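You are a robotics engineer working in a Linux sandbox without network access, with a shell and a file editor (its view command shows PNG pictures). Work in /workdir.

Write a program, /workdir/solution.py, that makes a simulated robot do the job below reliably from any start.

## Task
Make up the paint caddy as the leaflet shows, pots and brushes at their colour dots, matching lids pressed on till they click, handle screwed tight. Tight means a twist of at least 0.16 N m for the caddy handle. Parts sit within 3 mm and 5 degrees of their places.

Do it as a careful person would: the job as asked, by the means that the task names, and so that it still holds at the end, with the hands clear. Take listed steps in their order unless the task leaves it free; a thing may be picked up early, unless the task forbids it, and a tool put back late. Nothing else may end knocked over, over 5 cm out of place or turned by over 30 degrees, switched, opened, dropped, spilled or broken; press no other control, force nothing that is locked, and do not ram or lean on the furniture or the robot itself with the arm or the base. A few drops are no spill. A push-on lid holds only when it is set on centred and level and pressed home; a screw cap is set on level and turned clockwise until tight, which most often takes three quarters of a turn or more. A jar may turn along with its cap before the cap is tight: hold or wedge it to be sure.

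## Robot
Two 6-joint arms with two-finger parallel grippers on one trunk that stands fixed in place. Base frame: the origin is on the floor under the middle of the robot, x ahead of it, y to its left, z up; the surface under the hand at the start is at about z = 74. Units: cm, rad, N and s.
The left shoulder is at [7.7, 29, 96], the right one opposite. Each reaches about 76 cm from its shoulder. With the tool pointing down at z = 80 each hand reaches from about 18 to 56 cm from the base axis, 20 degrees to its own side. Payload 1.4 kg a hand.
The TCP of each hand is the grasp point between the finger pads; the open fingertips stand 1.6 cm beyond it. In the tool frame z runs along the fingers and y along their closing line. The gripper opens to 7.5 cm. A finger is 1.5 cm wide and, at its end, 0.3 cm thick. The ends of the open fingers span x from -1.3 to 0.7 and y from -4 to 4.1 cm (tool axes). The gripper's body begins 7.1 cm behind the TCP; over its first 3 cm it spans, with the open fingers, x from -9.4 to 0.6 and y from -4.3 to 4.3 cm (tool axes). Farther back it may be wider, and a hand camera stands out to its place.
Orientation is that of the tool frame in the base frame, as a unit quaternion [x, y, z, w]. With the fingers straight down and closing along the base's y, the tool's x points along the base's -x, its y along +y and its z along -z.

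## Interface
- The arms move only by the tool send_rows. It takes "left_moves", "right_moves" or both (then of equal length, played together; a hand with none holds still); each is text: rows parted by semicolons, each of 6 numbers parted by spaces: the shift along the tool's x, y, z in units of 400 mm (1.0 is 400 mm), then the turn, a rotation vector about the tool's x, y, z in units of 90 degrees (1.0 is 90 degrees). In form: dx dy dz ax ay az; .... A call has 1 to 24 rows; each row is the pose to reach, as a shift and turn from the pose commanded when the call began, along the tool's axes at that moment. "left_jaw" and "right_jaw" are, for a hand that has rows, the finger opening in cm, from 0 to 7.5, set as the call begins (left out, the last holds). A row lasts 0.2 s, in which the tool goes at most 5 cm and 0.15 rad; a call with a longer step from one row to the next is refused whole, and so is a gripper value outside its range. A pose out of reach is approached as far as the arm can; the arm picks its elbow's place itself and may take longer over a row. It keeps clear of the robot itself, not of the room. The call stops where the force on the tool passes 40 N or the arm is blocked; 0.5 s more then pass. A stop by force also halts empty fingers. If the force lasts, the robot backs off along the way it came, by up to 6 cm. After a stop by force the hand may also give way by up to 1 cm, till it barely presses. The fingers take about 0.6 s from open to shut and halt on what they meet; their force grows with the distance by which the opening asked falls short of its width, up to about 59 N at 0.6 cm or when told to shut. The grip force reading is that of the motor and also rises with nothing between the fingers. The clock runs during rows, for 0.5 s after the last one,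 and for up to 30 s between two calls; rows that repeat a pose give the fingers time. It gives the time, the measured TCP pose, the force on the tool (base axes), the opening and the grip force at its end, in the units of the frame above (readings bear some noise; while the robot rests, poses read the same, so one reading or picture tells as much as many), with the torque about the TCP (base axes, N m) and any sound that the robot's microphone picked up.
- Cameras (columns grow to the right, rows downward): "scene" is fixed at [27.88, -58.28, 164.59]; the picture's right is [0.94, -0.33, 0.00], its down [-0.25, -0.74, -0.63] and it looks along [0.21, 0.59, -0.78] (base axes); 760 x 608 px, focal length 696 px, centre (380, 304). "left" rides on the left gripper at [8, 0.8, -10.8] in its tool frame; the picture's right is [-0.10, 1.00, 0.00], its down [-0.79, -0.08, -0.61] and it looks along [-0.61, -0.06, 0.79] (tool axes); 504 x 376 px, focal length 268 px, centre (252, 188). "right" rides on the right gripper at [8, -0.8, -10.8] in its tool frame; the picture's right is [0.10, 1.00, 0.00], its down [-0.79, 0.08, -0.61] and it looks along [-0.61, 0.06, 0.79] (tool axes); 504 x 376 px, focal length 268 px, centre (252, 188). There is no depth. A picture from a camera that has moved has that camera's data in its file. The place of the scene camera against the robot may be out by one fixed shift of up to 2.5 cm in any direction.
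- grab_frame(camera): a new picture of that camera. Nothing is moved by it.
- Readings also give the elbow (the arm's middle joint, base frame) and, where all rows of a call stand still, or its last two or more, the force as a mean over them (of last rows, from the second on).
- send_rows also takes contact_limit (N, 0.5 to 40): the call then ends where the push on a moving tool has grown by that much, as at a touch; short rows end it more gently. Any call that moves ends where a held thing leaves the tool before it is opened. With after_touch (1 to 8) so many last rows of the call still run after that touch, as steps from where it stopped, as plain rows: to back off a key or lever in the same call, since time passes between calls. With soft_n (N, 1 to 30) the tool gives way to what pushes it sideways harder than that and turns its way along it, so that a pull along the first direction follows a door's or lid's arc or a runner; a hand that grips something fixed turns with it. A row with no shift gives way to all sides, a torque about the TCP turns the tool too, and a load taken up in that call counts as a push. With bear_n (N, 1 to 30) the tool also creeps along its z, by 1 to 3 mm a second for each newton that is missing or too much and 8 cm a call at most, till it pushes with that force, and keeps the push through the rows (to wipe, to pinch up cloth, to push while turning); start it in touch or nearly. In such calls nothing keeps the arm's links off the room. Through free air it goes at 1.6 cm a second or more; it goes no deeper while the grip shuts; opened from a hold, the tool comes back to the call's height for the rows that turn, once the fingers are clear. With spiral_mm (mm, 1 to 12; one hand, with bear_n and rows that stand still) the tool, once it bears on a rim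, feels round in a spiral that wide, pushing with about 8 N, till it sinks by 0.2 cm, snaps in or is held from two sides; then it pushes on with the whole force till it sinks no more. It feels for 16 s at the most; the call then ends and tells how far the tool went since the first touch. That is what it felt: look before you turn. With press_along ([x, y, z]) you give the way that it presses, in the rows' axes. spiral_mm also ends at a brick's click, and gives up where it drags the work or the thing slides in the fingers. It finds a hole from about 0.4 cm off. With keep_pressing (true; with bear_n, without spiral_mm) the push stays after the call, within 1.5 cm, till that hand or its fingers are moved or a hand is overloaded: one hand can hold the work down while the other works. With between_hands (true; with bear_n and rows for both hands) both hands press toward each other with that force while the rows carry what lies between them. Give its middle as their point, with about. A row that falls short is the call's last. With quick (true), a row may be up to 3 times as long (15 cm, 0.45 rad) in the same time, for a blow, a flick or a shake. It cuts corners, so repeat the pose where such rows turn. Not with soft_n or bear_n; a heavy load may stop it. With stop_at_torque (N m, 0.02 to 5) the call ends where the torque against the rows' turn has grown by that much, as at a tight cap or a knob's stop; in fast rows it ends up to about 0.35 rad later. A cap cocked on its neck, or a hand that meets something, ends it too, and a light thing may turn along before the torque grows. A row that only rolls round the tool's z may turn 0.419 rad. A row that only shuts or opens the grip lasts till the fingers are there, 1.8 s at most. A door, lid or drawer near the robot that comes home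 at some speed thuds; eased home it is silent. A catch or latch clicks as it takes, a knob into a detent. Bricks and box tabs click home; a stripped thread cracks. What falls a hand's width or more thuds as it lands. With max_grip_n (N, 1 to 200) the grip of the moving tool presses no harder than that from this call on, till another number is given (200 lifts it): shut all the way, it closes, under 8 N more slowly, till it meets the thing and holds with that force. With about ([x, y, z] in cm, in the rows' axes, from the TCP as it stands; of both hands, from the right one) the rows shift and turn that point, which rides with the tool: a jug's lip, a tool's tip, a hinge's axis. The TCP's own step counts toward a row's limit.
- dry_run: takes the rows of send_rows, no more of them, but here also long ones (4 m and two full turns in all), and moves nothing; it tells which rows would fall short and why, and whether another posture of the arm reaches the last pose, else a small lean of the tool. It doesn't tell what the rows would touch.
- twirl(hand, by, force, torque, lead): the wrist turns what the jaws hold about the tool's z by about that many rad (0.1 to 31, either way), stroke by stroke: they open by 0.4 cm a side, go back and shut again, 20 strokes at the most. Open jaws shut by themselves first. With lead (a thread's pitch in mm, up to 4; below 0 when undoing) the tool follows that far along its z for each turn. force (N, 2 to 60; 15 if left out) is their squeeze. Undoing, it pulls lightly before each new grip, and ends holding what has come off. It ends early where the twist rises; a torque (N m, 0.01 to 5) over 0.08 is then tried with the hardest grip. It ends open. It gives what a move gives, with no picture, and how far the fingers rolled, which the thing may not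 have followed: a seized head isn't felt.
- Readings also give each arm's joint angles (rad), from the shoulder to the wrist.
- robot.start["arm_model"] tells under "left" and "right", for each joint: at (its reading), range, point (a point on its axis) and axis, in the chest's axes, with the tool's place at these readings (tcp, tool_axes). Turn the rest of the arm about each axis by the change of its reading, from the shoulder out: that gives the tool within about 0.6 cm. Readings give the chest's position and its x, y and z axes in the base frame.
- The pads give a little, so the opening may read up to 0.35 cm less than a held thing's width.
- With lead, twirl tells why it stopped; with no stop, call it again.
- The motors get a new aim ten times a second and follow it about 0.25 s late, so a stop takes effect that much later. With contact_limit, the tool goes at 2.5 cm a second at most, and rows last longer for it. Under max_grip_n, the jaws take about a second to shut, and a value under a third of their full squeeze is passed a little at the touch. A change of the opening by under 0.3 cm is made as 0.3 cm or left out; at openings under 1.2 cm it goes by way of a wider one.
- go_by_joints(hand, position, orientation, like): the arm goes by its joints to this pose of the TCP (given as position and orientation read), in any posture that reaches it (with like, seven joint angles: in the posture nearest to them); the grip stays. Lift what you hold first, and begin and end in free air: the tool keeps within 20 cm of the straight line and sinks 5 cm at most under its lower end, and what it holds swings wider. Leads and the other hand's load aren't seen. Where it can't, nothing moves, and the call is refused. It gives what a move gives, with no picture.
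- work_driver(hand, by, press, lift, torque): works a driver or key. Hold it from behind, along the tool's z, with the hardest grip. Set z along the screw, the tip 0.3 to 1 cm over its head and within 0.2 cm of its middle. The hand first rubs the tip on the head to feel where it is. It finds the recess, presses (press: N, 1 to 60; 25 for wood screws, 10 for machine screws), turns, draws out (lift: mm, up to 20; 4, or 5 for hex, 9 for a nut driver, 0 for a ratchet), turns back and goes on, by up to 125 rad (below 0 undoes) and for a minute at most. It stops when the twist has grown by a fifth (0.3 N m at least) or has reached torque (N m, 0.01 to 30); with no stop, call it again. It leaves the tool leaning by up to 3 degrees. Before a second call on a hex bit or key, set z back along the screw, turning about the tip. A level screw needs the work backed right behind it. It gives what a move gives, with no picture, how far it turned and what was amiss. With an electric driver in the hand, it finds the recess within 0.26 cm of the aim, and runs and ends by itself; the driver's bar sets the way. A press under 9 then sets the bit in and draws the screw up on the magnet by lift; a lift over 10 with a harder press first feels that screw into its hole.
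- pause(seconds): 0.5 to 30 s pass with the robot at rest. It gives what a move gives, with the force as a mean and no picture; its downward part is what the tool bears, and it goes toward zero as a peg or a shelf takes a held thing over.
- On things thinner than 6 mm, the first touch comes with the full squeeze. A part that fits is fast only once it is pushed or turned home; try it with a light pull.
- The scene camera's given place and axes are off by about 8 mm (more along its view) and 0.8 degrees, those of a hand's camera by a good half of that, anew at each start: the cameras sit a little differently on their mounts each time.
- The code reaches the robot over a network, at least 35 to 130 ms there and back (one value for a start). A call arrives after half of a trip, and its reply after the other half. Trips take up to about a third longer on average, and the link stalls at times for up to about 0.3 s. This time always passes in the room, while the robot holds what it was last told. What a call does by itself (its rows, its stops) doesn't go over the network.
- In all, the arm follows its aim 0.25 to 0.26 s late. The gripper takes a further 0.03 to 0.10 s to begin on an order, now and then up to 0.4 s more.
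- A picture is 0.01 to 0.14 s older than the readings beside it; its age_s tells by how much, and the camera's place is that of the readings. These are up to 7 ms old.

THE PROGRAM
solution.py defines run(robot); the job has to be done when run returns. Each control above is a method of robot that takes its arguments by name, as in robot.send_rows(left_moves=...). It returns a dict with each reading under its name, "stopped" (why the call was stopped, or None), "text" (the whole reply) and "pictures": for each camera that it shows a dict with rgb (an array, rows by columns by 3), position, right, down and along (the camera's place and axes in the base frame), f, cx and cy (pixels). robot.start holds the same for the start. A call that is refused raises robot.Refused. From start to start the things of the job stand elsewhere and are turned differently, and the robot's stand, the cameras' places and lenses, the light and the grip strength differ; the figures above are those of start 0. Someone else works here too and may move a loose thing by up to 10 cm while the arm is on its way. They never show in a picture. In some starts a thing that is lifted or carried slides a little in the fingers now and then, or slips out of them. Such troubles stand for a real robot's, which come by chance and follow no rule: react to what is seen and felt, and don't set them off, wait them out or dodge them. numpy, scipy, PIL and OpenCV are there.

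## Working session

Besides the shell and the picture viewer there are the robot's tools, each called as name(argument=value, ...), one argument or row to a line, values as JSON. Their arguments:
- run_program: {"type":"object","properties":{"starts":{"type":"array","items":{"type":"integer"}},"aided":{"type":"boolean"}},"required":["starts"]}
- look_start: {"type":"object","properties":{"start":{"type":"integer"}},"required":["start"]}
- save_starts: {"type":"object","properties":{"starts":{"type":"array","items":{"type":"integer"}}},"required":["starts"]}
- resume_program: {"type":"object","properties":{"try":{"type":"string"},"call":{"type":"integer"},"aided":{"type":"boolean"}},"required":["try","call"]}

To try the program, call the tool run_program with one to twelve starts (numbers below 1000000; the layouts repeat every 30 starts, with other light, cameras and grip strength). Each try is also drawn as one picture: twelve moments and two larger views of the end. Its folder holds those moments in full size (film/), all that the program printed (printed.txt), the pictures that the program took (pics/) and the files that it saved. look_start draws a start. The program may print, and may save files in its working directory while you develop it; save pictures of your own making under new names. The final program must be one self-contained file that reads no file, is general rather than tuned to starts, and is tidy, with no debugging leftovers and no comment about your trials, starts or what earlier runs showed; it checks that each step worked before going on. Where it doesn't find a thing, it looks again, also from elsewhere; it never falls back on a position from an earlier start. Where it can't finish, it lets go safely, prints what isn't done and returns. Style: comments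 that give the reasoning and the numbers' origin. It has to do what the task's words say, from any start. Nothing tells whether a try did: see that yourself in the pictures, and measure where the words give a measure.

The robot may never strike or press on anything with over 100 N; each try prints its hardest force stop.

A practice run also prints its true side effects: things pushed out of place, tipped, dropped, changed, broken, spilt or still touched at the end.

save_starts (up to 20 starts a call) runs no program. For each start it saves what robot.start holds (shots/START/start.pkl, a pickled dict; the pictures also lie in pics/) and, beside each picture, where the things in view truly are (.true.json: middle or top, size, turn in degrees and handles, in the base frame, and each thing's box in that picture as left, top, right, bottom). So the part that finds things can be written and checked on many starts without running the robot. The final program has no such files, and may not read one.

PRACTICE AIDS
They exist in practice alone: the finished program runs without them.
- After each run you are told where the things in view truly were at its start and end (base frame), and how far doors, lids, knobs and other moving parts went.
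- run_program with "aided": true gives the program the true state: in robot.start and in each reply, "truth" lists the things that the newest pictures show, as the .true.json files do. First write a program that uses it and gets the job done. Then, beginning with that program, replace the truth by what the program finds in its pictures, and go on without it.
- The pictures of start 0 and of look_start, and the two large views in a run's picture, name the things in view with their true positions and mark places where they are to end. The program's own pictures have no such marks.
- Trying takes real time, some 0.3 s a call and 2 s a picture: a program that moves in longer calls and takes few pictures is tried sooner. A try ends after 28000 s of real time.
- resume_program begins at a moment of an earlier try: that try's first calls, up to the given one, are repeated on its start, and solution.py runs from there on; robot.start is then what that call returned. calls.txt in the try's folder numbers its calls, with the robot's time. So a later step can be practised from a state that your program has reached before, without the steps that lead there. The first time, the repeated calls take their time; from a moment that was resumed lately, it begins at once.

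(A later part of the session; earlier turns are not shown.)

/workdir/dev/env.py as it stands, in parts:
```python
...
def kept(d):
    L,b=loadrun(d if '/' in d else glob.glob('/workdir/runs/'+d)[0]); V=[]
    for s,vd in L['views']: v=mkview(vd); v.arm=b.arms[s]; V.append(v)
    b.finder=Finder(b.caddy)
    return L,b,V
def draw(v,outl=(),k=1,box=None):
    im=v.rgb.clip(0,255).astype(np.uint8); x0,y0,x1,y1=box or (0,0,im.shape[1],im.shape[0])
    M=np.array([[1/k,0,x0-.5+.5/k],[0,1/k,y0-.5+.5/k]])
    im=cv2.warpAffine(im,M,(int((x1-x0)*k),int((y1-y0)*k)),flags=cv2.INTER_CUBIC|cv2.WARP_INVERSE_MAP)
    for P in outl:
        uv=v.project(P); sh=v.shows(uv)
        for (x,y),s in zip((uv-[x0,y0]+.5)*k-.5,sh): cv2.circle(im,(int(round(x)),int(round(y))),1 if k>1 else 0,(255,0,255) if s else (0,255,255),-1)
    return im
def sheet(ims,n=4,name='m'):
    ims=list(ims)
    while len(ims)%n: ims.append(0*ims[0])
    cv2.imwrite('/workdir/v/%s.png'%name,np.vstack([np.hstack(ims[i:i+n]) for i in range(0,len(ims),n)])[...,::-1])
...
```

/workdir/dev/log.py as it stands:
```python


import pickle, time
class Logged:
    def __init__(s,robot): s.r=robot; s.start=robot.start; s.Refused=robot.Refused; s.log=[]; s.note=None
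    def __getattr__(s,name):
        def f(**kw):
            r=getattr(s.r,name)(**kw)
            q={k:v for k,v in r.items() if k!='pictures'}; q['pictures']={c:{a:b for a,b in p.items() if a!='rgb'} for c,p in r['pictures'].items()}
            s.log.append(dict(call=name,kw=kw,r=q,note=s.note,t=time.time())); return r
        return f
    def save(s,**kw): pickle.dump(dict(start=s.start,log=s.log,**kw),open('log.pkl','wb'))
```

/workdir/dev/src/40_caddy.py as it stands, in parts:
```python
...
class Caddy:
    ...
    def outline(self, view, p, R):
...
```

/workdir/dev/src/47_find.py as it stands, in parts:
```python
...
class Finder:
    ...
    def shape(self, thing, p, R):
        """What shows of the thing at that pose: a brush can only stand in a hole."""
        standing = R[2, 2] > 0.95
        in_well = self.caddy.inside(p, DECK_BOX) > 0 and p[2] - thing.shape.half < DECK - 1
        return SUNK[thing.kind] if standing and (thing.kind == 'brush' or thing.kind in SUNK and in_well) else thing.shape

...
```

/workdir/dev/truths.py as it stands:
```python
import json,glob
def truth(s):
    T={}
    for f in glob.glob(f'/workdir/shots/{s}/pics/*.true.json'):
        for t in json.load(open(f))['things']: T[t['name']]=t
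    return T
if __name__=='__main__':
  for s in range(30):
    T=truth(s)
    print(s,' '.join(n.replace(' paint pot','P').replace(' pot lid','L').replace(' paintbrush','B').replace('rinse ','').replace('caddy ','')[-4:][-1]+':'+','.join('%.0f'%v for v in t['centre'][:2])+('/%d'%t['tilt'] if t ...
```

```bash
cd /workdir/dev; cat > show.py <<'EOF'
from env import *
L,b,V=kept(sys.argv[1]); ims=[]
for i in eval(sys.argv[2]):
    v=V[i]; O=[b.things[k].shape.outline(v,p,R)[0] for k,(p,R,lost,pl) in v.things.items() if p is not None and (p-v.p)@v.R[:,2]>6] if len(sys.argv)<5 else []
    im=draw(v,O); cv2.putText(im,str(i),(5,20),0,.7,(255,255,0),2); ims.append(im)
sheet(ims,int(sys.argv[3]) if len(sys.argv)>3 else 3)
EOF
python show.py 019_start123 "(129,130,131,132,133,148)"
```

```text
(no output)
```

View /workdir/v/m.png

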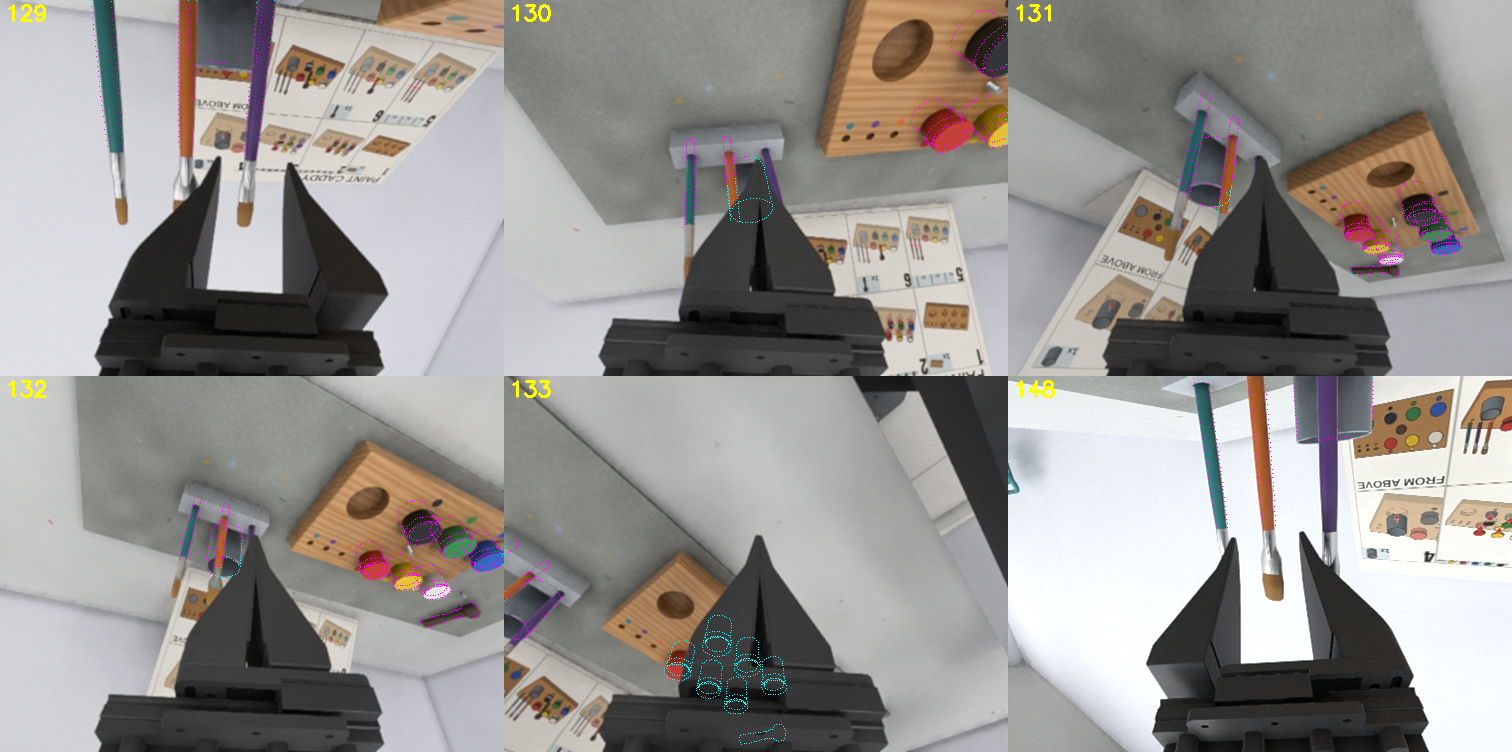

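```bash
cd /workdir/dev; wc -l src/*; cat build.sh; cat src/10_kin* src/20_vision*
```

```text
   112 src/10_kin.py
   157 src/20_vision.py
   287 src/30_arm.py
   117 src/40_caddy.py
   116 src/45_things.py
   232 src/47_find.py
   116 src/50_plan.py
    96 src/55_grasp.py
   270 src/70_bench.py
   315 src/80_skills.py
   155 src/85_job.py
  1973 total
#!/bin/sh
cd /workdir/dev; cat src/[1-8]*.py log.py "$@" > ../solution.py; python -m py_compile ../solution.py && wc -l ../solution.py
import collections
import copy
import itertools

import cv2
import numpy as np
from scipy import ndimage
from scipy.optimize import least_squares, linear_sum_assignment
from scipy.spatial.transform import Rotation

rad, deg, norm = np.radians, np.degrees, np.linalg.norm
UP = np.array([0.0, 0.0, 1.0])


# ---------------------------------------------------------------- geometry

def rot(axis, angle):
    """Rotation matrices about 'x', 'y' or 'z', for any array of angles."""
    angle = np.asarray(angle, float)
    i = 'xyz'.index(axis)
    j, k = (i + 1) % 3, (i + 2) % 3
    R = np.zeros(angle.shape + (3, 3))
    R[..., i, i] = 1
    R[..., j, j] = R[..., k, k] = np.cos(angle)
    R[..., k, j] = np.sin(angle)
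    R[..., j, k] = -np.sin(angle)
    return R


def turn(vector):
    return Rotation.from_rotvec(vector).as_matrix()


def rotvec(R):
    return Rotation.from_matrix(R).as_rotvec()


def unit(v):
    return v / (norm(v, axis=-1, keepdims=True) + 1e-12)


def apply(R, v):
    return np.einsum('...ij,...j->...i', R, v)


def aim(heading, pitch, roll=0):
    """Tool axes for fingers that lean from straight down by `pitch` toward `heading` (degrees)."""
    return rot('z', rad(heading)) @ rot('y', -rad(pitch)) @ rot('x', rad(roll)) @ np.diag([-1.0, 1.0, -1.0])


class Kinematics:
    """The arm as a turntable, three parallel hinges and a two-axis wrist, sized from the robot's own arm model."""

    JOINTS = [0, 1, 3, 4, 5, 6]  # the third of the seven readings is a dummy

    def __init__(self, model, chest):
        at = np.array(model['at'])[self.JOINTS]
        point = np.array(model['point'])[self.JOINTS] + chest
        axis = np.array(model['axis'], float)[self.JOINTS]
        side = np.sign(axis[0, 2])
        self.sign = np.array([side, 1, 1, 1, side, side])
        self.zero = np.array([0, 0, 0, 0, np.pi / 2, 0])
        self.range = np.sort((np.array(model['range'])[self.JOINTS] - self.zero[:, None]) * self.sign[:, None], axis=1)
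        self.base = np.r_[point[0, :2], point[1, 2]]
        forearm = point[3] - point[2]
        wrist = point[4] + axis[4] * ((point[5] - point[4]) @ axis[4])
        self.links = norm(point[1, :2] - point[0, :2]), norm(point[2] - point[1]), norm(forearm), norm(wrist - point[3])
        self.bend = at[1] + at[2] - np.arctan2(norm(forearm[:2]), forearm[2])
        self.tool = np.array(model['tool_axes']) @ (np.array(model['tcp']) + chest - wrist)

    def angles(self, reading):
        return (np.array(reading)[self.JOINTS] - self.zero) * self.sign

    def chain(self, q):
        """The joints' axes, a point on each, and the TCP's position and axes."""
        l0, l1, l2, l3 = self.links
        A = rot('z', q[..., 0])
        shoulder = self.base + l0 * A[..., 0]
        elbow = shoulder + l1 * (A @ rot('y', q[..., 1]))[..., 2]
        hinge = elbow + l2 * (A @ rot('y', q[..., 1] + q[..., 2] - self.bend))[..., 2]
        B = A @ rot('y', q[..., 1] + q[..., 2] + q[..., 3])
        wrist = hinge + l3 * B[..., 2]
        R = B @ rot('x', q[..., 4]) @ rot('z', q[..., 5])
        axes = np.stack([A[..., 2], A[..., 1], A[..., 1], A[..., 1], B[..., 0], R[..., 2]], -2)
        points = np.stack([self.base + 0 * shoulder, shoulder, elbow, hinge, wrist, wrist], -2)
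        return axes, points, wrist + R @ self.tool, R

    def pose(self, q):
        return self.chain(q)[2:]

    def solve(self, p, R):
        """Joint angles for any array of poses, elbow up; NaN where the pose is out of reach."""
        l0, l1, l2, l3 = self.links
        w = p - R @ self.tool - self.base
        q0 = np.arctan2(w[..., 1], w[..., 0])
        M = rot('z', -q0) @ R
        slope = np.arctan2(M[..., 0, 2], M[..., 2, 2]) % (2 * np.pi)
        r = np.hypot(w[..., 0], w[..., 1]) - l0 - l3 * np.sin(slope)
        z = w[..., 2] - l3 * np.cos(slope)
        cosine = (r * r + z * z - l1 * l1 - l2 * l2) / (2 * l1 * l2)
        fold = np.arccos(np.where(np.abs(cosine) <= 1, cosine, np.nan))
        q1 = np.arctan2(r, z) - np.arctan2(l2 * np.sin(fold), l1 + l2 * np.cos(fold))
        q2 = fold + self.bend
        q4 = -np.arcsin(np.clip(M[..., 1, 2], -1, 1))
        q5 = np.arctan2(M[..., 1, 0], M[..., 1, 1])
        return np.stack(np.broadcast_arrays(q0, q1, q2, slope - q1 - q2, q4, q5), -1)

    def margin(self, q):
        """Radians left to the nearest joint limit; a nearly straight elbow counts as one."""
        room = np.minimum(q - self.range[:, 0], self.range[:, 1] - q)
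        room[..., 2] = np.minimum(room[..., 2], (q[..., 2] - self.bend - 0.2) / 2)
        return np.nan_to_num(room.min(-1), nan=-1)


# ---------------------------------------------------------------- pictures

class View:
    """A picture with the place of its camera; `hidden` marks the pixels that fingers or other things cover."""

    def __init__(self, picture, p=None, R=None):
        if R is None:
            p = np.array(picture['position'])
            R = Rotation.from_matrix(np.c_[picture['right'], picture['down'], picture['along']]).as_matrix()
        self.p, self.R, self.f = p, R, picture['f']
        self.centre = np.array([picture['cx'], picture['cy']]) - 0.5  # array indices count pixel middles
        self.rgb = picture['rgb'].astype(np.float32)
        self.hidden = np.zeros(self.rgb.shape[:2], np.uint8)

    def project(self, P):
        Q = (P - self.p) @ self.R
        return Q[..., :2] / np.maximum(Q[..., 2:], 0.5) * self.f + self.centre

    def shows(self, uv, border=3):
        height, width = self.hidden.shape
        u, v = np.rint(uv[..., 0]).astype(int), np.rint(uv[..., 1]).astype(int)
        inside = (u >= border) & (u < width - border) & (v >= border) & (v < height - border)
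        return inside & (self.hidden[np.clip(v, 0, height - 1), np.clip(u, 0, width - 1)] == 0)

    def cover(self, P, grow=3):
        """Hides what lies behind the convex body round the points P."""
        hull = cv2.convexHull(np.rint(self.project(P)).astype(np.int32))
        cv2.fillConvexPoly(self.hidden, hull, 1)
        cv2.polylines(self.hidden, [hull], True, 1, 2 * grow)

    def covered(self, bodies):
        """A copy in which these convex bodies are hidden too."""
        other = copy.copy(self)
        other.hidden = self.hidden.copy()
        for P in bodies:
            if ((P - self.p) @ self.R[:, 2]).min() > 1:
                other.cover(P)
        return other

    def seen_from(self, p, R):
        """A copy whose camera is given in the frame with origin p and axes R."""
        other = copy.copy(self)
        other.p, other.R = (self.p - p) @ R, R.T @ self.R
        return other

    def normals(self, P, tangents):
        """Unit normals in the picture of curves through P, on the right hand of their tangents."""
        t = unit(self.project(P + 0.01 * tangents) - self.project(P))
        return np.c_[-t[:, 1], t[:, 0]]


def sample(image, uv, how=cv2.INTER_LINEAR):
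    flat = uv.reshape(-1, 1, 2).astype(np.float32)
    step = 30000  # remap takes fewer than 2**15 rows
    parts = [cv2.remap(image, flat[i:i + step], None, how, borderMode=cv2.BORDER_REPLICATE)
             for i in range(0, max(len(flat), 1), step) if len(flat)]
    return np.concatenate(parts or [np.zeros(0)]).reshape(uv.shape[:-1] + image.shape[2:])


# Brightness and two opponent colours. Brightness counts less, as shade and shadow make edges in it alone.
OPPONENT = np.array([[0.577, 0.577, 0.577], [0.707, -0.707, 0], [0.408, 0.408, -0.816]]) * [[0.45], [1], [1]]


def find_edges(view, uv, normals, reach, tint):
    """How far along each normal the best edge lies (px) and its step; `tint` is the colour step looked for, if known."""
    s = np.arange(-reach - 1, reach + 1.01, 0.5)
    profile = sample(view.rgb, uv[:, None] + s[:, None] * normals[:, None], cv2.INTER_CUBIC)
    step = profile[:, 2:] - profile[:, :-2]
    step = norm(step @ OPPONENT.T, axis=2) if tint is None else np.einsum('ijk,ik->ij', step, tint)
    s = s[1:-1]
    peak = (step[:, 1:-1] >= step[:, 2:]) & (step[:, 1:-1] >= step[:, :-2])
    k = ((step * np.exp(-0.5 * (s / reach) ** 2))[:, 1:-1] * peak).argmax(1) + 1
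    i = np.arange(len(k))
    a, b, c = step[i, k - 1], step[i, k], step[i, k + 1]
    return s[k] + np.clip(0.25 * (a - c) / np.minimum(a - 2 * b + c, -1e-6), -0.25, 0.25), b * peak[i, k - 1]


Fit = collections.namedtuple('Fit', 'p R information matched visible')


def align(views, outline, p, R, prior, reaches, faint=4):
    """Shifts and turns a rigid model till its outline lies on the edges in the pictures.

    outline(view, p, R) gives points, their normals in the picture and their colour steps. `prior` is the inverse
    covariance of the shift (cm) and turn (rad) from where it begins. Edges are sought `reaches` px away, round by round.
    """
    p0, R0, information, matched, visible = p, R, prior, 0, 0
    for reach in reaches:
        slopes, misses, visible = [np.zeros((0, 6))], [np.zeros(0)], 0
        for view in views:
            P, normals, tint = outline(view, p, R)
            uv, depth = view.project(P), (P - view.p) @ view.R[:, 2]
            keep = view.shows(uv) & (depth > 2)
            if not keep.any():
                continue
            P, normals, uv, depth = P[keep], normals[keep], uv[keep], depth[keep]
            miss, step = find_edges(view, uv, normals, reach, None if tint is None else tint[keep])
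            push = np.c_[normals * view.f, -np.sum(normals * (uv - view.centre), 1)] / depth[:, None] @ view.R.T
            slopes.append(np.c_[push, np.cross(P - p, push)][step > faint])
            misses.append(miss[step > faint])
            visible += len(P)
        J, miss = np.vstack(slopes), np.concatenate(misses)
        drift, x = np.r_[p - p0, rotvec(R @ R0.T)], np.zeros(6)
        for scale in (reach / 2, reach / 3, reach / 4, reach / 5):
            # Neighbouring edge points share their errors, so each counts as good to 0.8 px and no better.
            weight = 1 / (1 + ((miss - J @ x) / scale) ** 2) / max(0.8, reach / 4) ** 2
            information = (J.T * weight) @ J + prior
            x = np.linalg.solve(information, (J.T * weight) @ miss - prior @ drift)
        p, R = p + x[:3], turn(x[3:]) @ R
        matched = int(np.sum(np.abs(miss - J @ x) < 0.8))
    return Fit(p, R, information - prior, matched, visible)


def spread(shift, angle):
    """The prior for `align` from standard deviations in cm and degrees, each one number or three."""
    return np.diag(1 / np.r_[np.broadcast_to(shift, 3), rad(np.broadcast_to(angle, 3))] ** 2)


def ring(radius, count):
    a = np.arange(count) * 2 * np.pi / count
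    return radius * np.c_[np.cos(a), np.sin(a), 0 * a]


# ---------------------------------------------------------------- the gripper's shape

# One finger in tool axes as (x, distance outward from its pad, z), measured from its outline in the pictures.
FINGER = np.array([
    (-0.3, 0, 1.6), (0.7, 0, 1.6), (-0.3, 0.25, 1.6), (0.7, 0.25, 1.6),
    (0.7, 0, 0.6), (0.7, 0.42, 0.6), (-1.3, 0, 0.55), (-1.3, 0.4, 0.55), (-0.3, 0.45, 0.5),
    (0.7, 0, -0.4), (0.7, 0.6, -0.4), (-2.2, 0, -0.4), (-2.2, 0.6, -0.4), (-0.7, 0.65, -0.4),
    (0.7, 0, -1.7), (0.7, 1.0, -1.7), (-3.1, 0, -1.3), (-3.1, 0.8, -1.3), (-1.2, 1.0, -1.5),
    (0.7, 0, -3), (0.7, 1.5, -3), (-4.9, 0, -3.1), (-4.9, 1.5, -3.1), (-2, 1.7, -3), (-4, 0, -2.2),
    (0.7, 0, -4.6), (0.7, 2.8, -4.6), (-6.7, 0, -4.2), (-6.7, 2.3, -4.2), (-3, 2.8, -4.6), (-5.8, 0, -3.65),
    (-9, 0, -4.7), (-9, 2.8, -4.7), (-9, 2.8, -6), (0.7, 2.8, -6), (-4, 2.8, -6), (-7.9, 0, -4.45)])
# Stretches of it that stand out against the background: two ends, the side of the background, points on it.
FINGER_EDGES = [((0.7, 0.298, 1.3), (0.7, 0.547, -0.1), 1, 14), ((0.7, 0.595, -0.71), (0.7, 1.271, -2.48), 1, 16),
                ((-0.55, -0.012, 1.34), (-1.2, -0.006, 0.655), -1, 8), ((-1.48, -0.007, 0.365), (-2.92, 0.097, -1.115), -1, 12)]
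PALM = np.array([(x, y, -4.7) for x in (0.7, -1.5, -4, -6.5, -9) for y in (-1.5, 0, 1.5)]
                + [(x, y, z) for x in (0.6, -2.7, -6, -9.4) for y in (-4.3, -2, 0, 2, 4.3) for z in (-6, -8.6)])


def finger(side, gap, points=FINGER):
    return (points + [0, gap / 2, 0]) * [1, side, 1]


def finger_outline(view, p, R):
    """The edges of both fingers at the opening of that picture; the fingers are darker than what lies behind."""
    points, tangents = [], []
    for side in (-1, 1):
        for a, b, outward, count in FINGER_EDGES[:4 if view.gap > 2.5 else 2]:
            line = finger(side, view.gap, np.linspace(a, b, count))
            points.append(line)
            tangents.append(np.tile((line[0] - line[1]) * outward * side, (count, 1)))
    P = p + np.vstack(points) @ R.T
    return P, view.normals(P, np.vstack(tangents) @ R.T), np.full(P.shape, 0.577)
```

```bash
cd /workdir/dev; cat src/30_arm* src/40_caddy*
```

```text
# ---------------------------------------------------------------- one arm

class Trouble(Exception):
    """A step did not work; the text tells why."""


class Arm:
    """An arm with soft, sticking joints whose readings are off by degrees: its command, and a model of where it truly is."""

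    STIFFNESS = np.array([80.0, 80, 80, 10, 10, 10])  # N m/rad, from the force read at known command offsets
    # Friction stops each joint this far short of its command, moving up and moving down. Refined as the arm moves.
    TRAIL = rad([[0.33, 1.3, 0.9, 1.25, 0.95, 0.8], [-0.33, -1.7, -1.25, -1.3, -0.95, -0.8]])
    # The errors of the readings, as expected and their spread (from fits to pictures of the caddy). For each joint:
    # zero offset, sag per unit of weight, play and gain. Then shift and tilt of the shoulder and of the camera's mount.
    EXPECTED = np.r_[rad([0, 0, -1.75, 1.1, 0, 0]), rad([0, 0.07, 0.46, 0.1, 0, 0]), -rad([0.14, 0.13, 0.07, 0, 0.12, 0.02]),
                     rad([0, 0, 0, 0.3, 0, 0.2]), 0, 0, 0, rad([0, -0.85]), np.zeros(6)]
    SPREAD = np.r_[rad([5, 1, 1.2, 2.5, 2.5, 2.5]), rad([0.01, 0.04, 0.15, 0.3, 0.5, 0.1]), rad([0.04] * 6),
                   rad([0.2, 0.3, 0.3, 0.4, 0.5, 0.4]), 4, 4, 0.4, rad([0.3, 0.3]), [0.5] * 3, rad([0.4] * 3)]
    MIDDLE = rad([0, 25, 75, 65, 0, 0])  # the usual posture, about which the gains count

    def __init__(self, robot, side):
        start = robot.start
        self.robot, self.side = robot, side
        self.kin = Kinematics(start['arm_model'][side], np.array(start['chest position']))
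        self.trail, self.errors = self.TRAIL.copy(), self.EXPECTED.copy()
        self.read(start)
        self.command = self.q.copy()
        p, R = self.kin.pose(self.q)
        given = View(start['pictures'][side])
        self.mount = R.T @ (given.p - p), R.T @ given.R
        self.sightings, self.finger_fit = [], None
        self.load = self.rest = None  # the thing in the fingers, and where it is to be set down if not in its place
        self.heard = ''

    def read(self, reply):
        # The joints read to 0.0005 rad and the TCP to 0.01 cm, so the TCP's reading sharpens the joints'.
        q = self.kin.angles(reply[self.side + '_joint angles'])
        axes, points, tcp, _ = self.kin.chain(q)
        J, miss = np.cross(axes, tcp - points).T, np.array(reply[self.side + '_position']) - tcp
        self.q = q + J.T @ np.linalg.solve(J @ J.T + np.eye(3) * (0.01 / 0.0005) ** 2, miss)
        self.gap = reply[self.side + '_finger_gap']
        self.reply = reply

    # -- where it truly is

    def slack(self):
        """To which side each joint's play is taken up, -1 to 1."""
        return np.tanh(2 * (self.command - self.q) / self.TRAIL[0])

    def weight(self, q):
        """The torque of the arm's own weight on each joint (kg dm), from rough masses of its four main parts."""
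        axes, points, _, R = self.kin.chain(q)
        middles = [(points[..., i, :] + points[..., i + 1, :]) / 2 for i in (1, 2, 3)] + [points[..., 4, :] + 6 * R[..., 2]]
        torque = np.zeros_like(q)
        for middle, mass, borne_by in zip(middles, (1.3, 1.0, 0.5, 0.8), (2, 3, 4, 6)):
            lever = middle[..., None, :] - points
            torque[..., :borne_by] += mass / 10 * (lever[..., 0] * axes[..., 1] - lever[..., 1] * axes[..., 0])[..., :borne_by]
        return torque

    def true_angles(self, q, slack, x, weight=None):
        return q + x[:6] + x[6:12] * (self.weight(q) if weight is None else weight) + x[12:18] * slack + x[18:24] * (q - self.MIDDLE)

    def chain(self, q, slack=0.0, errors=None, weight=None):
        """The joints' true axes and points and the tool's true pose at the readings q."""
        x = self.errors if errors is None else errors
        axes, points, p, R = self.kin.chain(self.true_angles(q, slack, x, weight))
        tilt, base = rot('x', x[27]) @ rot('y', x[28]), self.kin.base
        return axes @ tilt.T, (points - base) @ tilt.T + base + x[24:27], (p - base) @ tilt.T + base + x[24:27], tilt @ R

    def pose(self, q=None):
        """The true TCP position and tool axes, now or at the readings q."""
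        return (self.chain(self.q, self.slack()) if q is None else self.chain(q))[2:]

    def readings_for(self, p, R):
        x, base = self.errors, self.kin.base
        tilt = rot('x', x[27]) @ rot('y', x[28])
        true = self.kin.solve((p - base - x[24:27]) @ tilt + base, tilt.T @ R)
        q = true - x[:6]
        for _ in range(2):
            q = q + true - self.true_angles(q, 0, x)
        return q

    def jacobian(self, point, q=None):
        """Shift (cm) and turn of a point that rides with the tool, per radian of each joint."""
        axes, points, _, _ = self.chain(self.q if q is None else q)
        return np.c_[np.cross(axes, point - points), axes].T

    def on_mount(self, p, R, errors=None):
        """The camera's place and axes for a pose of the tool."""
        x = self.errors if errors is None else errors
        return p + R @ (self.mount[0] + x[29:32]), R @ turn(x[32:35]) @ self.mount[1]

    def locate(self, view):
        """Places a picture of this hand's camera by the model as it now stands."""
        view.tool = self.chain(*view.state)[2:]
        view.p, view.R = self.on_mount(*view.tool)

    # -- looking

    def look(self):
        """A picture from the hand's camera, placed by the arm's model, with the gripper's own parts hidden."""
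        self.read(self.robot.pause(seconds=0.5))  # the joints creep on for a moment after a move
        p, R = self.pose()
        view = View(self.robot.grab_frame(camera=self.side)['pictures'][self.side], *self.on_mount(p, R))
        view.arm, view.gap, view.tool, view.state = self, self.gap, (p, R), (self.q, self.slack())
        for side in (-1, 1):
            view.cover(p + finger(side, self.gap) @ R.T)
        view.cover(p + PALM @ R.T)
        return view

    def fit_fingers(self, views):
        """Finds how the camera sits on its mount from the outline of the fingers, in pictures at different openings."""
        plain = []
        for view in views:
            view = copy.copy(view)
            (view.p, view.R), view.hidden = self.mount, np.zeros_like(view.hidden)
            plain.append(view)
        # The mount's error turns about the camera, which a turn about the TCP mimics only together with a shift.
        lever = np.eye(6)
        lever[:3, 3:] = np.cross(self.mount[0], np.eye(3)).T * -1
        prior = lever.T @ spread(0.5, 0.4) @ lever
        self.finger_fit = align(plain, finger_outline, np.zeros(3), np.eye(3), prior, (24, 16, 10, 6, 4, 3, 2, 2), 6)
        self.calibrate()

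    def note(self, view, fit, p, R):
        """Keeps a fit of the caddy, which stands at p and R, as one more measurement of the arm's errors."""
        q, slack = view.state
        J = self.jacobian(p, q)
        # Besides the picture's own uncertainty, the model misses each joint by about 0.06 degrees.
        covariance = np.linalg.inv(fit.information + spread(5, 20)) + J @ J.T * rad(0.06) ** 2 + np.linalg.inv(spread(0.02, 0.02))
        self.sightings.append((q, slack, view.R.T @ (fit.p - view.p), view.R.T @ fit.R @ R.T, p,
                               np.linalg.inv(np.linalg.cholesky(covariance))))
        self.calibrate()

    def calibrate(self):
        """Least squares for the errors over all sightings of the caddy and the fit of the fingers."""
        if self.sightings:
            q, slack, seen_p, seen_R, true_p, whiten = map(np.array, zip(*self.sightings))
            weight = self.weight(q)
        if self.finger_fit:
            root = np.linalg.cholesky(self.finger_fit.information + spread(5, 20)).T
            fingers = self.mount[1].T @ (self.finger_fit.p - self.mount[0]), self.mount[1].T @ self.finger_fit.R

        def misses(x):
            parts = [(x - self.EXPECTED) / self.SPREAD]
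            if self.finger_fit:
                p, R = self.on_mount(np.zeros(3), np.eye(3), x)
                parts.append(root @ np.r_[p + R @ fingers[0], rotvec(R @ fingers[1])])
            if self.sightings:
                p, R = self.on_mount(*self.chain(q, slack, x, weight)[2:], x)
                parts.append(apply(whiten, np.c_[p + apply(R, seen_p) - true_p, rotvec(R @ seen_R)]).ravel())
            return np.concatenate(parts)

        result = least_squares(misses, self.errors, x_scale=self.SPREAD, loss='soft_l1', f_scale=2.5, max_nfev=60, ftol=1e-4)
        self.errors, self.misfit = result.x, result.fun

    # -- moving

    def send(self, path, jaw=None, **options):
        """Commands these joint angles one after the other, in rows within the robot's 5 cm and 0.15 rad."""
        rows, a = [], self.command
        for b in path:
            (pa, Ra), (pb, Rb) = self.kin.pose(a), self.kin.pose(b)
            count = int(max(norm(pb - pa) / 4, norm(rotvec(Ra.T @ Rb)) / 0.12, np.abs(b - a).max() / 0.15)) + 1
            rows += [a + (b - a) * (i + 1) / count for i in range(count)]
            a = b
        rows = np.clip(rows, self.kin.range[:, 0] + 0.004, self.kin.range[:, 1] - 0.004)
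        rows[:, 2] = np.maximum(rows[:, 2], self.kin.bend + 0.12)  # a straight elbow would make the robot cut the row short
        if jaw is not None:
            options[self.side + '_jaw'] = float(np.clip(jaw, 0, 7.5))
        for i in range(0, len(rows), 24):
            (p0, R0), (P, R) = self.kin.pose(self.command), self.kin.pose(rows[i:i + 24])
            steps = np.c_[(P - p0) @ R0 / 40, rotvec(R0.T @ R) / (np.pi / 2)]
            options[self.side + '_moves'] = ';'.join(' '.join('%.6f' % v for v in step) for step in steps)
            self.read(self.robot.send_rows(**options))
            self.command = rows[i:i + 24][-1]
            self.heard += self.reply['text']
            if self.reply['stopped'] or 'out of reach' in self.reply['text']:
                why = self.reply['stopped'] or 'out of reach'
                self.reset_command()
                raise Trouble('the %s arm was stopped: %s' % (self.side, why))

    def reset_command(self):
        """After a stop the robot has changed its command in a way that isn't told; a joint move sets it anew."""
        p, R = self.kin.pose(self.q)
        self.command = self.q.copy()
        for rise in (0.3, 1.5):
            goal = self.kin.solve(p + rise * UP, R)
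            try:
                self.read(self.robot.go_by_joints(hand=self.side, position=list(p + rise * UP), like=self.reply[self.side + '_joint angles'],
                                                  orientation=list(Rotation.from_matrix(R).as_quat())))
            except self.robot.Refused:
                continue
            self.command = self.q.copy() if np.isnan(goal).any() else goal
            return

    def lead(self, way):
        """What friction holds each joint back by, for ways from -1 (down) to 1 (up)."""
        return self.trail.mean(0) + np.clip(way, -1, 1) * (self.trail[0] - self.trail[1]) / 2

    def move(self, path, **options):
        """Takes the readings along `path` through free air: each joint's command runs ahead by its friction."""
        path = np.vstack([self.q, path])
        # Easing in over the last step halves the scatter of where the joints stick.
        path = np.vstack([path[:-1], path[-2] + np.array([0.55, 0.85, 0.97, 0.999, 1])[:, None] * (path[-1] - path[-2])])
        steps, whole = np.diff(path, axis=0), path[-1] - path[0]
        moving = np.abs(path - self.q).max(0) > rad(0.12)  # finer steps drown in the joints' sticking
        leads = self.lead(np.sign(steps))
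        # A joint that is to stay is left well inside its friction. The first row takes up most of the others' slack,
        # so that they set off together.
        resting = np.clip(self.command, self.q + self.lead(-0.7), self.q + self.lead(0.7))
        self.send(np.where(moving, np.vstack([self.q + self.lead(0.7 * np.sign(steps[0])), path[1:] + leads]), resting), **options)
        for j in np.flatnonzero((np.abs(whole) > rad(1)) & (steps[-1] * whole > 0)):
            way = int(whole[j] < 0)
            share = np.clip((self.command[j] - self.q[j]) / self.TRAIL[way, j], 0.5, 1.6)
            self.trail[way, j] += 0.25 * (share * self.TRAIL[way, j] - self.trail[way, j])

    def press(self, path, point, force, twist=(0, 0, 0), **options):
        """Goes along `path` in touch with something. The joints are springs, so commands that lie beyond the path by
        torque over stiffness make `point` (tool axes) push with `force` (N) and `twist` (N m): one for all rows, or one each."""
        p, R = self.pose(path)
        wrench = np.c_[np.broadcast_to(force, p.shape) / 100, np.broadcast_to(twist, p.shape)]
        give = np.array([w @ self.jacobian(at, q) for w, at, q in zip(wrench, p + R @ point, path)]) / self.STIFFNESS
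        # Friction is made up for in the direction in which a joint moves or, where it hardly does, pushes.
        steps = np.diff(np.vstack([self.q, path]), axis=0)
        self.send(path + give + self.lead(steps / rad(0.1) + 0.5 * np.clip(give / self.TRAIL[0], -1, 1)), **options)

    def relax(self):
        """Takes the push off all joints, where they stand."""
        self.send([self.q + self.lead(0)])

    def path(self, p, R):
        path = self.readings_for(p, R)
        if (self.kin.margin(path) < -0.01).any():
            raise Trouble('the way is out of reach')
        return path

    def line(self, p, R, step=2.0):
        """The readings along a straight way of the tool from where it is to p and R."""
        p0, R0 = self.pose(self.q)
        w = rotvec(R @ R0.T)
        count = int(max(norm(p - p0) / step, norm(w) / rad(3 * step))) + 1
        t = np.arange(1, count + 1)[:, None] / count
        return self.path(p0 + t * (p - p0), turn(t * w) @ R0)

    def back_off(self, way, distance):
        """Moves the tool that way or, where the joints don't allow it, as nearly so as they do."""
        p, R = self.pose(self.q)
        toward = unit(np.r_[(self.kin.base - p)[:2], 0])
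        for step in (way, unit(way + UP), UP, unit(UP + 0.5 * toward), unit(UP - 0.5 * toward), way / 2):
            if self.kin.margin(self.readings_for(p + distance * step, R)) > 0:
                return self.move(self.line(p + distance * step, R))

    def trim(self, point, goal, within, tries=4):
        """Brings `point` (tool axes) over or under `goal`. The big joints stick by 2 to 3 mm at the hand and the wrist's
        by a third of that, so the wrist does it alone where it can."""
        for _ in range(tries):
            p, R = self.pose()
            miss = (goal - p - R @ point)[:2]
            if norm(miss) < within:
                return
            J = self.jacobian(p + R @ point)[:2]
            best = (np.inf,)
            for joints in ([3], [4], [3, 4], [1, 4], [2, 4], [0, 3], [0, 1], [0, 2]):
                step = np.zeros(6)
                step[joints] = np.linalg.lstsq(J[:, joints], miss, rcond=None)[0]
                full = self.jacobian(p + R @ point)
                cost = (norm(J @ step - miss) ** 2 + np.sum((J[:, joints] * rad(0.2)) ** 2)
                        + (0.15 * (full[2] @ step)) ** 2 + (0.05 * deg(norm(full[3:] @ step))) ** 2)
                best = min(best, (cost, step), key=lambda option: option[0])
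            self.move([self.q + best[1]])

    def grip(self, jaw, **options):
        self.send([self.command], jaw=jaw, **options)

    # -- what it holds

    def load_pose(self):
        p, R = self.pose()
        return p + R @ self.load.held[0], R @ self.load.held[1]

    def tool_for(self, p, R):
        """Where the tool has to be for its load to have the middle p and the axes R."""
        R = R @ self.load.held[1].T
        return p - R @ self.load.held[0], R


# ---------------------------------------------------------------- the caddy

TABLE, MAT, DECK = 74.0, 74.9, 78.4  # heights of the table, of the mat on it and of the caddy's top
# The caddy's top as measured in pictures (cm), from the middle of the six pot wells; the long side runs along y.
DECK_BOX = np.array([[-8.98, -18.22], [7.8, 9.52]])
MAT_BOX = np.array([[-11.5, -47.9], [21.1, 41.1]])  # the mat on which it stands
PEG = (7.05, 20.4)  # a pin of 1.4 cm on the mat
WELLS = [(x, y) for x in (4.2, -4.2) for y in (-6.4, 0, 6.4)]
WELL_DOTS = [(x, y) for x in (7.03, -7.24) for y in (-6.4, 0, 6.4)]
HOLES = [(5.3, y) for y in (-11.0, -13.8, -16.6)]
HOLE_DOTS = [(3.72, y) for _, y in HOLES]
BEAKER_WELL, STUD = (-3.5, -14.0), (0.0, -3.2)
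CIRCLES = ([(c, 1.86, 28, True) for c in WELLS] + [(BEAKER_WELL, 2.55, 36, True)] + [(c, 0.48, 10, True) for c in HOLES]
           + [(c, 0.61, 14, False) for c in WELL_DOTS] + [(c, 0.42, 10, False) for c in HOLE_DOTS])
WOOD = np.array([200.0, 150, 100])


def woodiness(view):
    """0 to 1 for each pixel: how much it has the orange-brown of the caddy."""
    r, g, b = np.moveaxis(cv2.GaussianBlur(view.rgb, (0, 0), 1), 2, 0)
    warm = (r - b) / (r + 20)
    hue = (g - b) / np.maximum(r - b, 1)
    return np.clip((warm - 0.12) / 0.15, 0, 1) * np.clip(1.6 - np.abs(hue - 0.48) / 0.22, 0, 1)


class Caddy:
    """The caddy's place. Everything else is measured against it, so an error in it shifts the whole scene alike."""

    def __init__(self, p, heading):
        self.p, self.R = np.r_[p, DECK], rot('z', heading)
        self.mat = self.p, self.R  # the mat stays where it is when the caddy is shifted
        points, outward, self.owner = [], [], []
        for i, (centre, radius, count, _) in enumerate(CIRCLES):
            points.append(np.r_[centre, 0] + ring(radius, count))
            outward.append(ring(1, count))
            self.owner += [i] * count
        corners = self.corners()
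        for a, b in zip(corners, np.roll(corners, -1, 0)):
            points.append(a + (b - a) * np.linspace(0.03, 0.97, 26)[:, None])
            outward.append(np.tile(unit(np.cross(b - a, UP)), (26, 1)))
            self.owner += [-1] * 26
        self.points, self.outward, self.owner = np.vstack(points), np.vstack(outward), np.array(self.owner)

    @staticmethod
    def corners():
        (x0, y0), (x1, y1) = DECK_BOX
        return np.array([[x0, y0, 0], [x1, y0, 0], [x1, y1, 0], [x0, y1, 0]])

    def at(self, xy, z=DECK):
        return self.p + self.R @ np.r_[xy, z - DECK]

    def local(self, P):
        return (P - self.p) @ self.R

    def inside(self, P, box):
        """How far inside a box (in the axes of the caddy's top, or else of the mat) the points lie; below 0 outside."""
        p, R = (self.p, self.R) if box is DECK_BOX else self.mat
        xy = ((P - p) @ R)[..., :2]
        return np.minimum(xy - box[0], box[1] - xy).min(-1)

    def ground(self, P):
        return np.where(self.inside(P, DECK_BOX) > 0, DECK, np.where(self.inside(P, MAT_BOX) > 0, MAT, TABLE))

    def outline(self, view, p, R):
        P, outward = p + self.points @ R.T, self.outward @ R.T
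        # The colour steps outward: from a dark well or a dot of whatever colour to wood, and from wood to grey.
        centres = p + np.array([np.r_[c[0], 0] for c in CIRCLES]) @ R.T
        dots = WOOD - sample(view.rgb, view.project(centres))
        steps = np.where(np.array([c[3] for c in CIRCLES])[:, None], [110, 90, 70], dots)
        tint = unit(np.vstack([steps, [-0.75, 0, 0.66]]))[self.owner]
        # A side that faces the camera is of the same wood as the top, so the edge between them is left out.
        keep = (self.owner >= 0) | (np.sum((view.p - P) * outward, 1) < 0)
        return P[keep], view.normals(P, np.cross(R[:, 2], outward))[keep], tint[keep]

    @staticmethod
    def template(xy):
        """How bright the wood is at points of the caddy's top: 1 on it, less in the wells and 0 beside it."""
        value = np.all((xy > DECK_BOX[0]) & (xy < DECK_BOX[1]), -1).astype(np.float32)
        for centre, radius, _, _ in CIRCLES[:7]:
            value[norm(xy - centre, axis=-1) < radius] = 0.5
        return value

    @classmethod
    def search(cls, view, middle, half, headings):
        """The best match in the picture, laid flat at the caddy's height, within `half` cm of `middle`: score, p, heading."""
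        cell, size = 0.4, 21.0
        axis = np.arange(-half - size, half + size, cell)
        flat = np.stack(np.meshgrid(middle[0] + axis, middle[1] + axis, indexing='ij'), -1)
        P = np.concatenate([flat, np.full(flat.shape[:2] + (1,), DECK)], -1)
        uv = view.project(P)
        shown = view.shows(uv) & ((P - view.p) @ view.R[:, 2] > 2)
        wood = sample((woodiness(view) * view.rgb[..., 0]).astype(np.float32), uv) * shown
        wood = np.minimum(wood / np.percentile(np.r_[wood[wood > 30], 255], 60), 1)
        local = np.stack(np.meshgrid(*[np.arange(-size, size, cell)] * 2, indexing='ij'), -1)
        best = (-np.inf,)
        for heading in headings:
            shape = cls.template(local @ rot('z', heading)[:2, :2])
            # Least squares over the shown pixels, against a picture without any caddy.
            gain = (2 * cv2.matchTemplate(wood.astype(np.float32), shape, cv2.TM_CCORR)
                    - cv2.matchTemplate(shown.astype(np.float32), shape ** 2, cv2.TM_CCORR)) / np.sum(shape ** 2)
            i, j = np.unravel_index(gain.argmax(), gain.shape)
            if gain[i, j] > best[0]:
                best = gain[i, j], flat[i, j] + size, heading
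        return best

    def measure(self, view, rough):
        """Fits the caddy in a picture; `rough` when the camera's place may be off by centimetres and degrees."""
        if not rough:
            return align([view], self.outline, self.p, self.R, spread(0.6, 1.2), (7, 4, 3, 2, 2), 7)
        heading = rotvec(self.R)[2]
        _, xy, heading = self.search(view, self.p, 12, heading + rad(np.arange(-12, 13, 2)))
        p = np.r_[xy, DECK]
        fits = [align([view], self.outline, view.p + scale * (p - view.p), rot('z', heading), spread(3, 6),
                      (14, 12, 10, 8, 6, 4, 3, 2, 2), 7) for scale in (1, 0.93, 1.07)]
        return max(fits, key=lambda fit: fit.matched)
```

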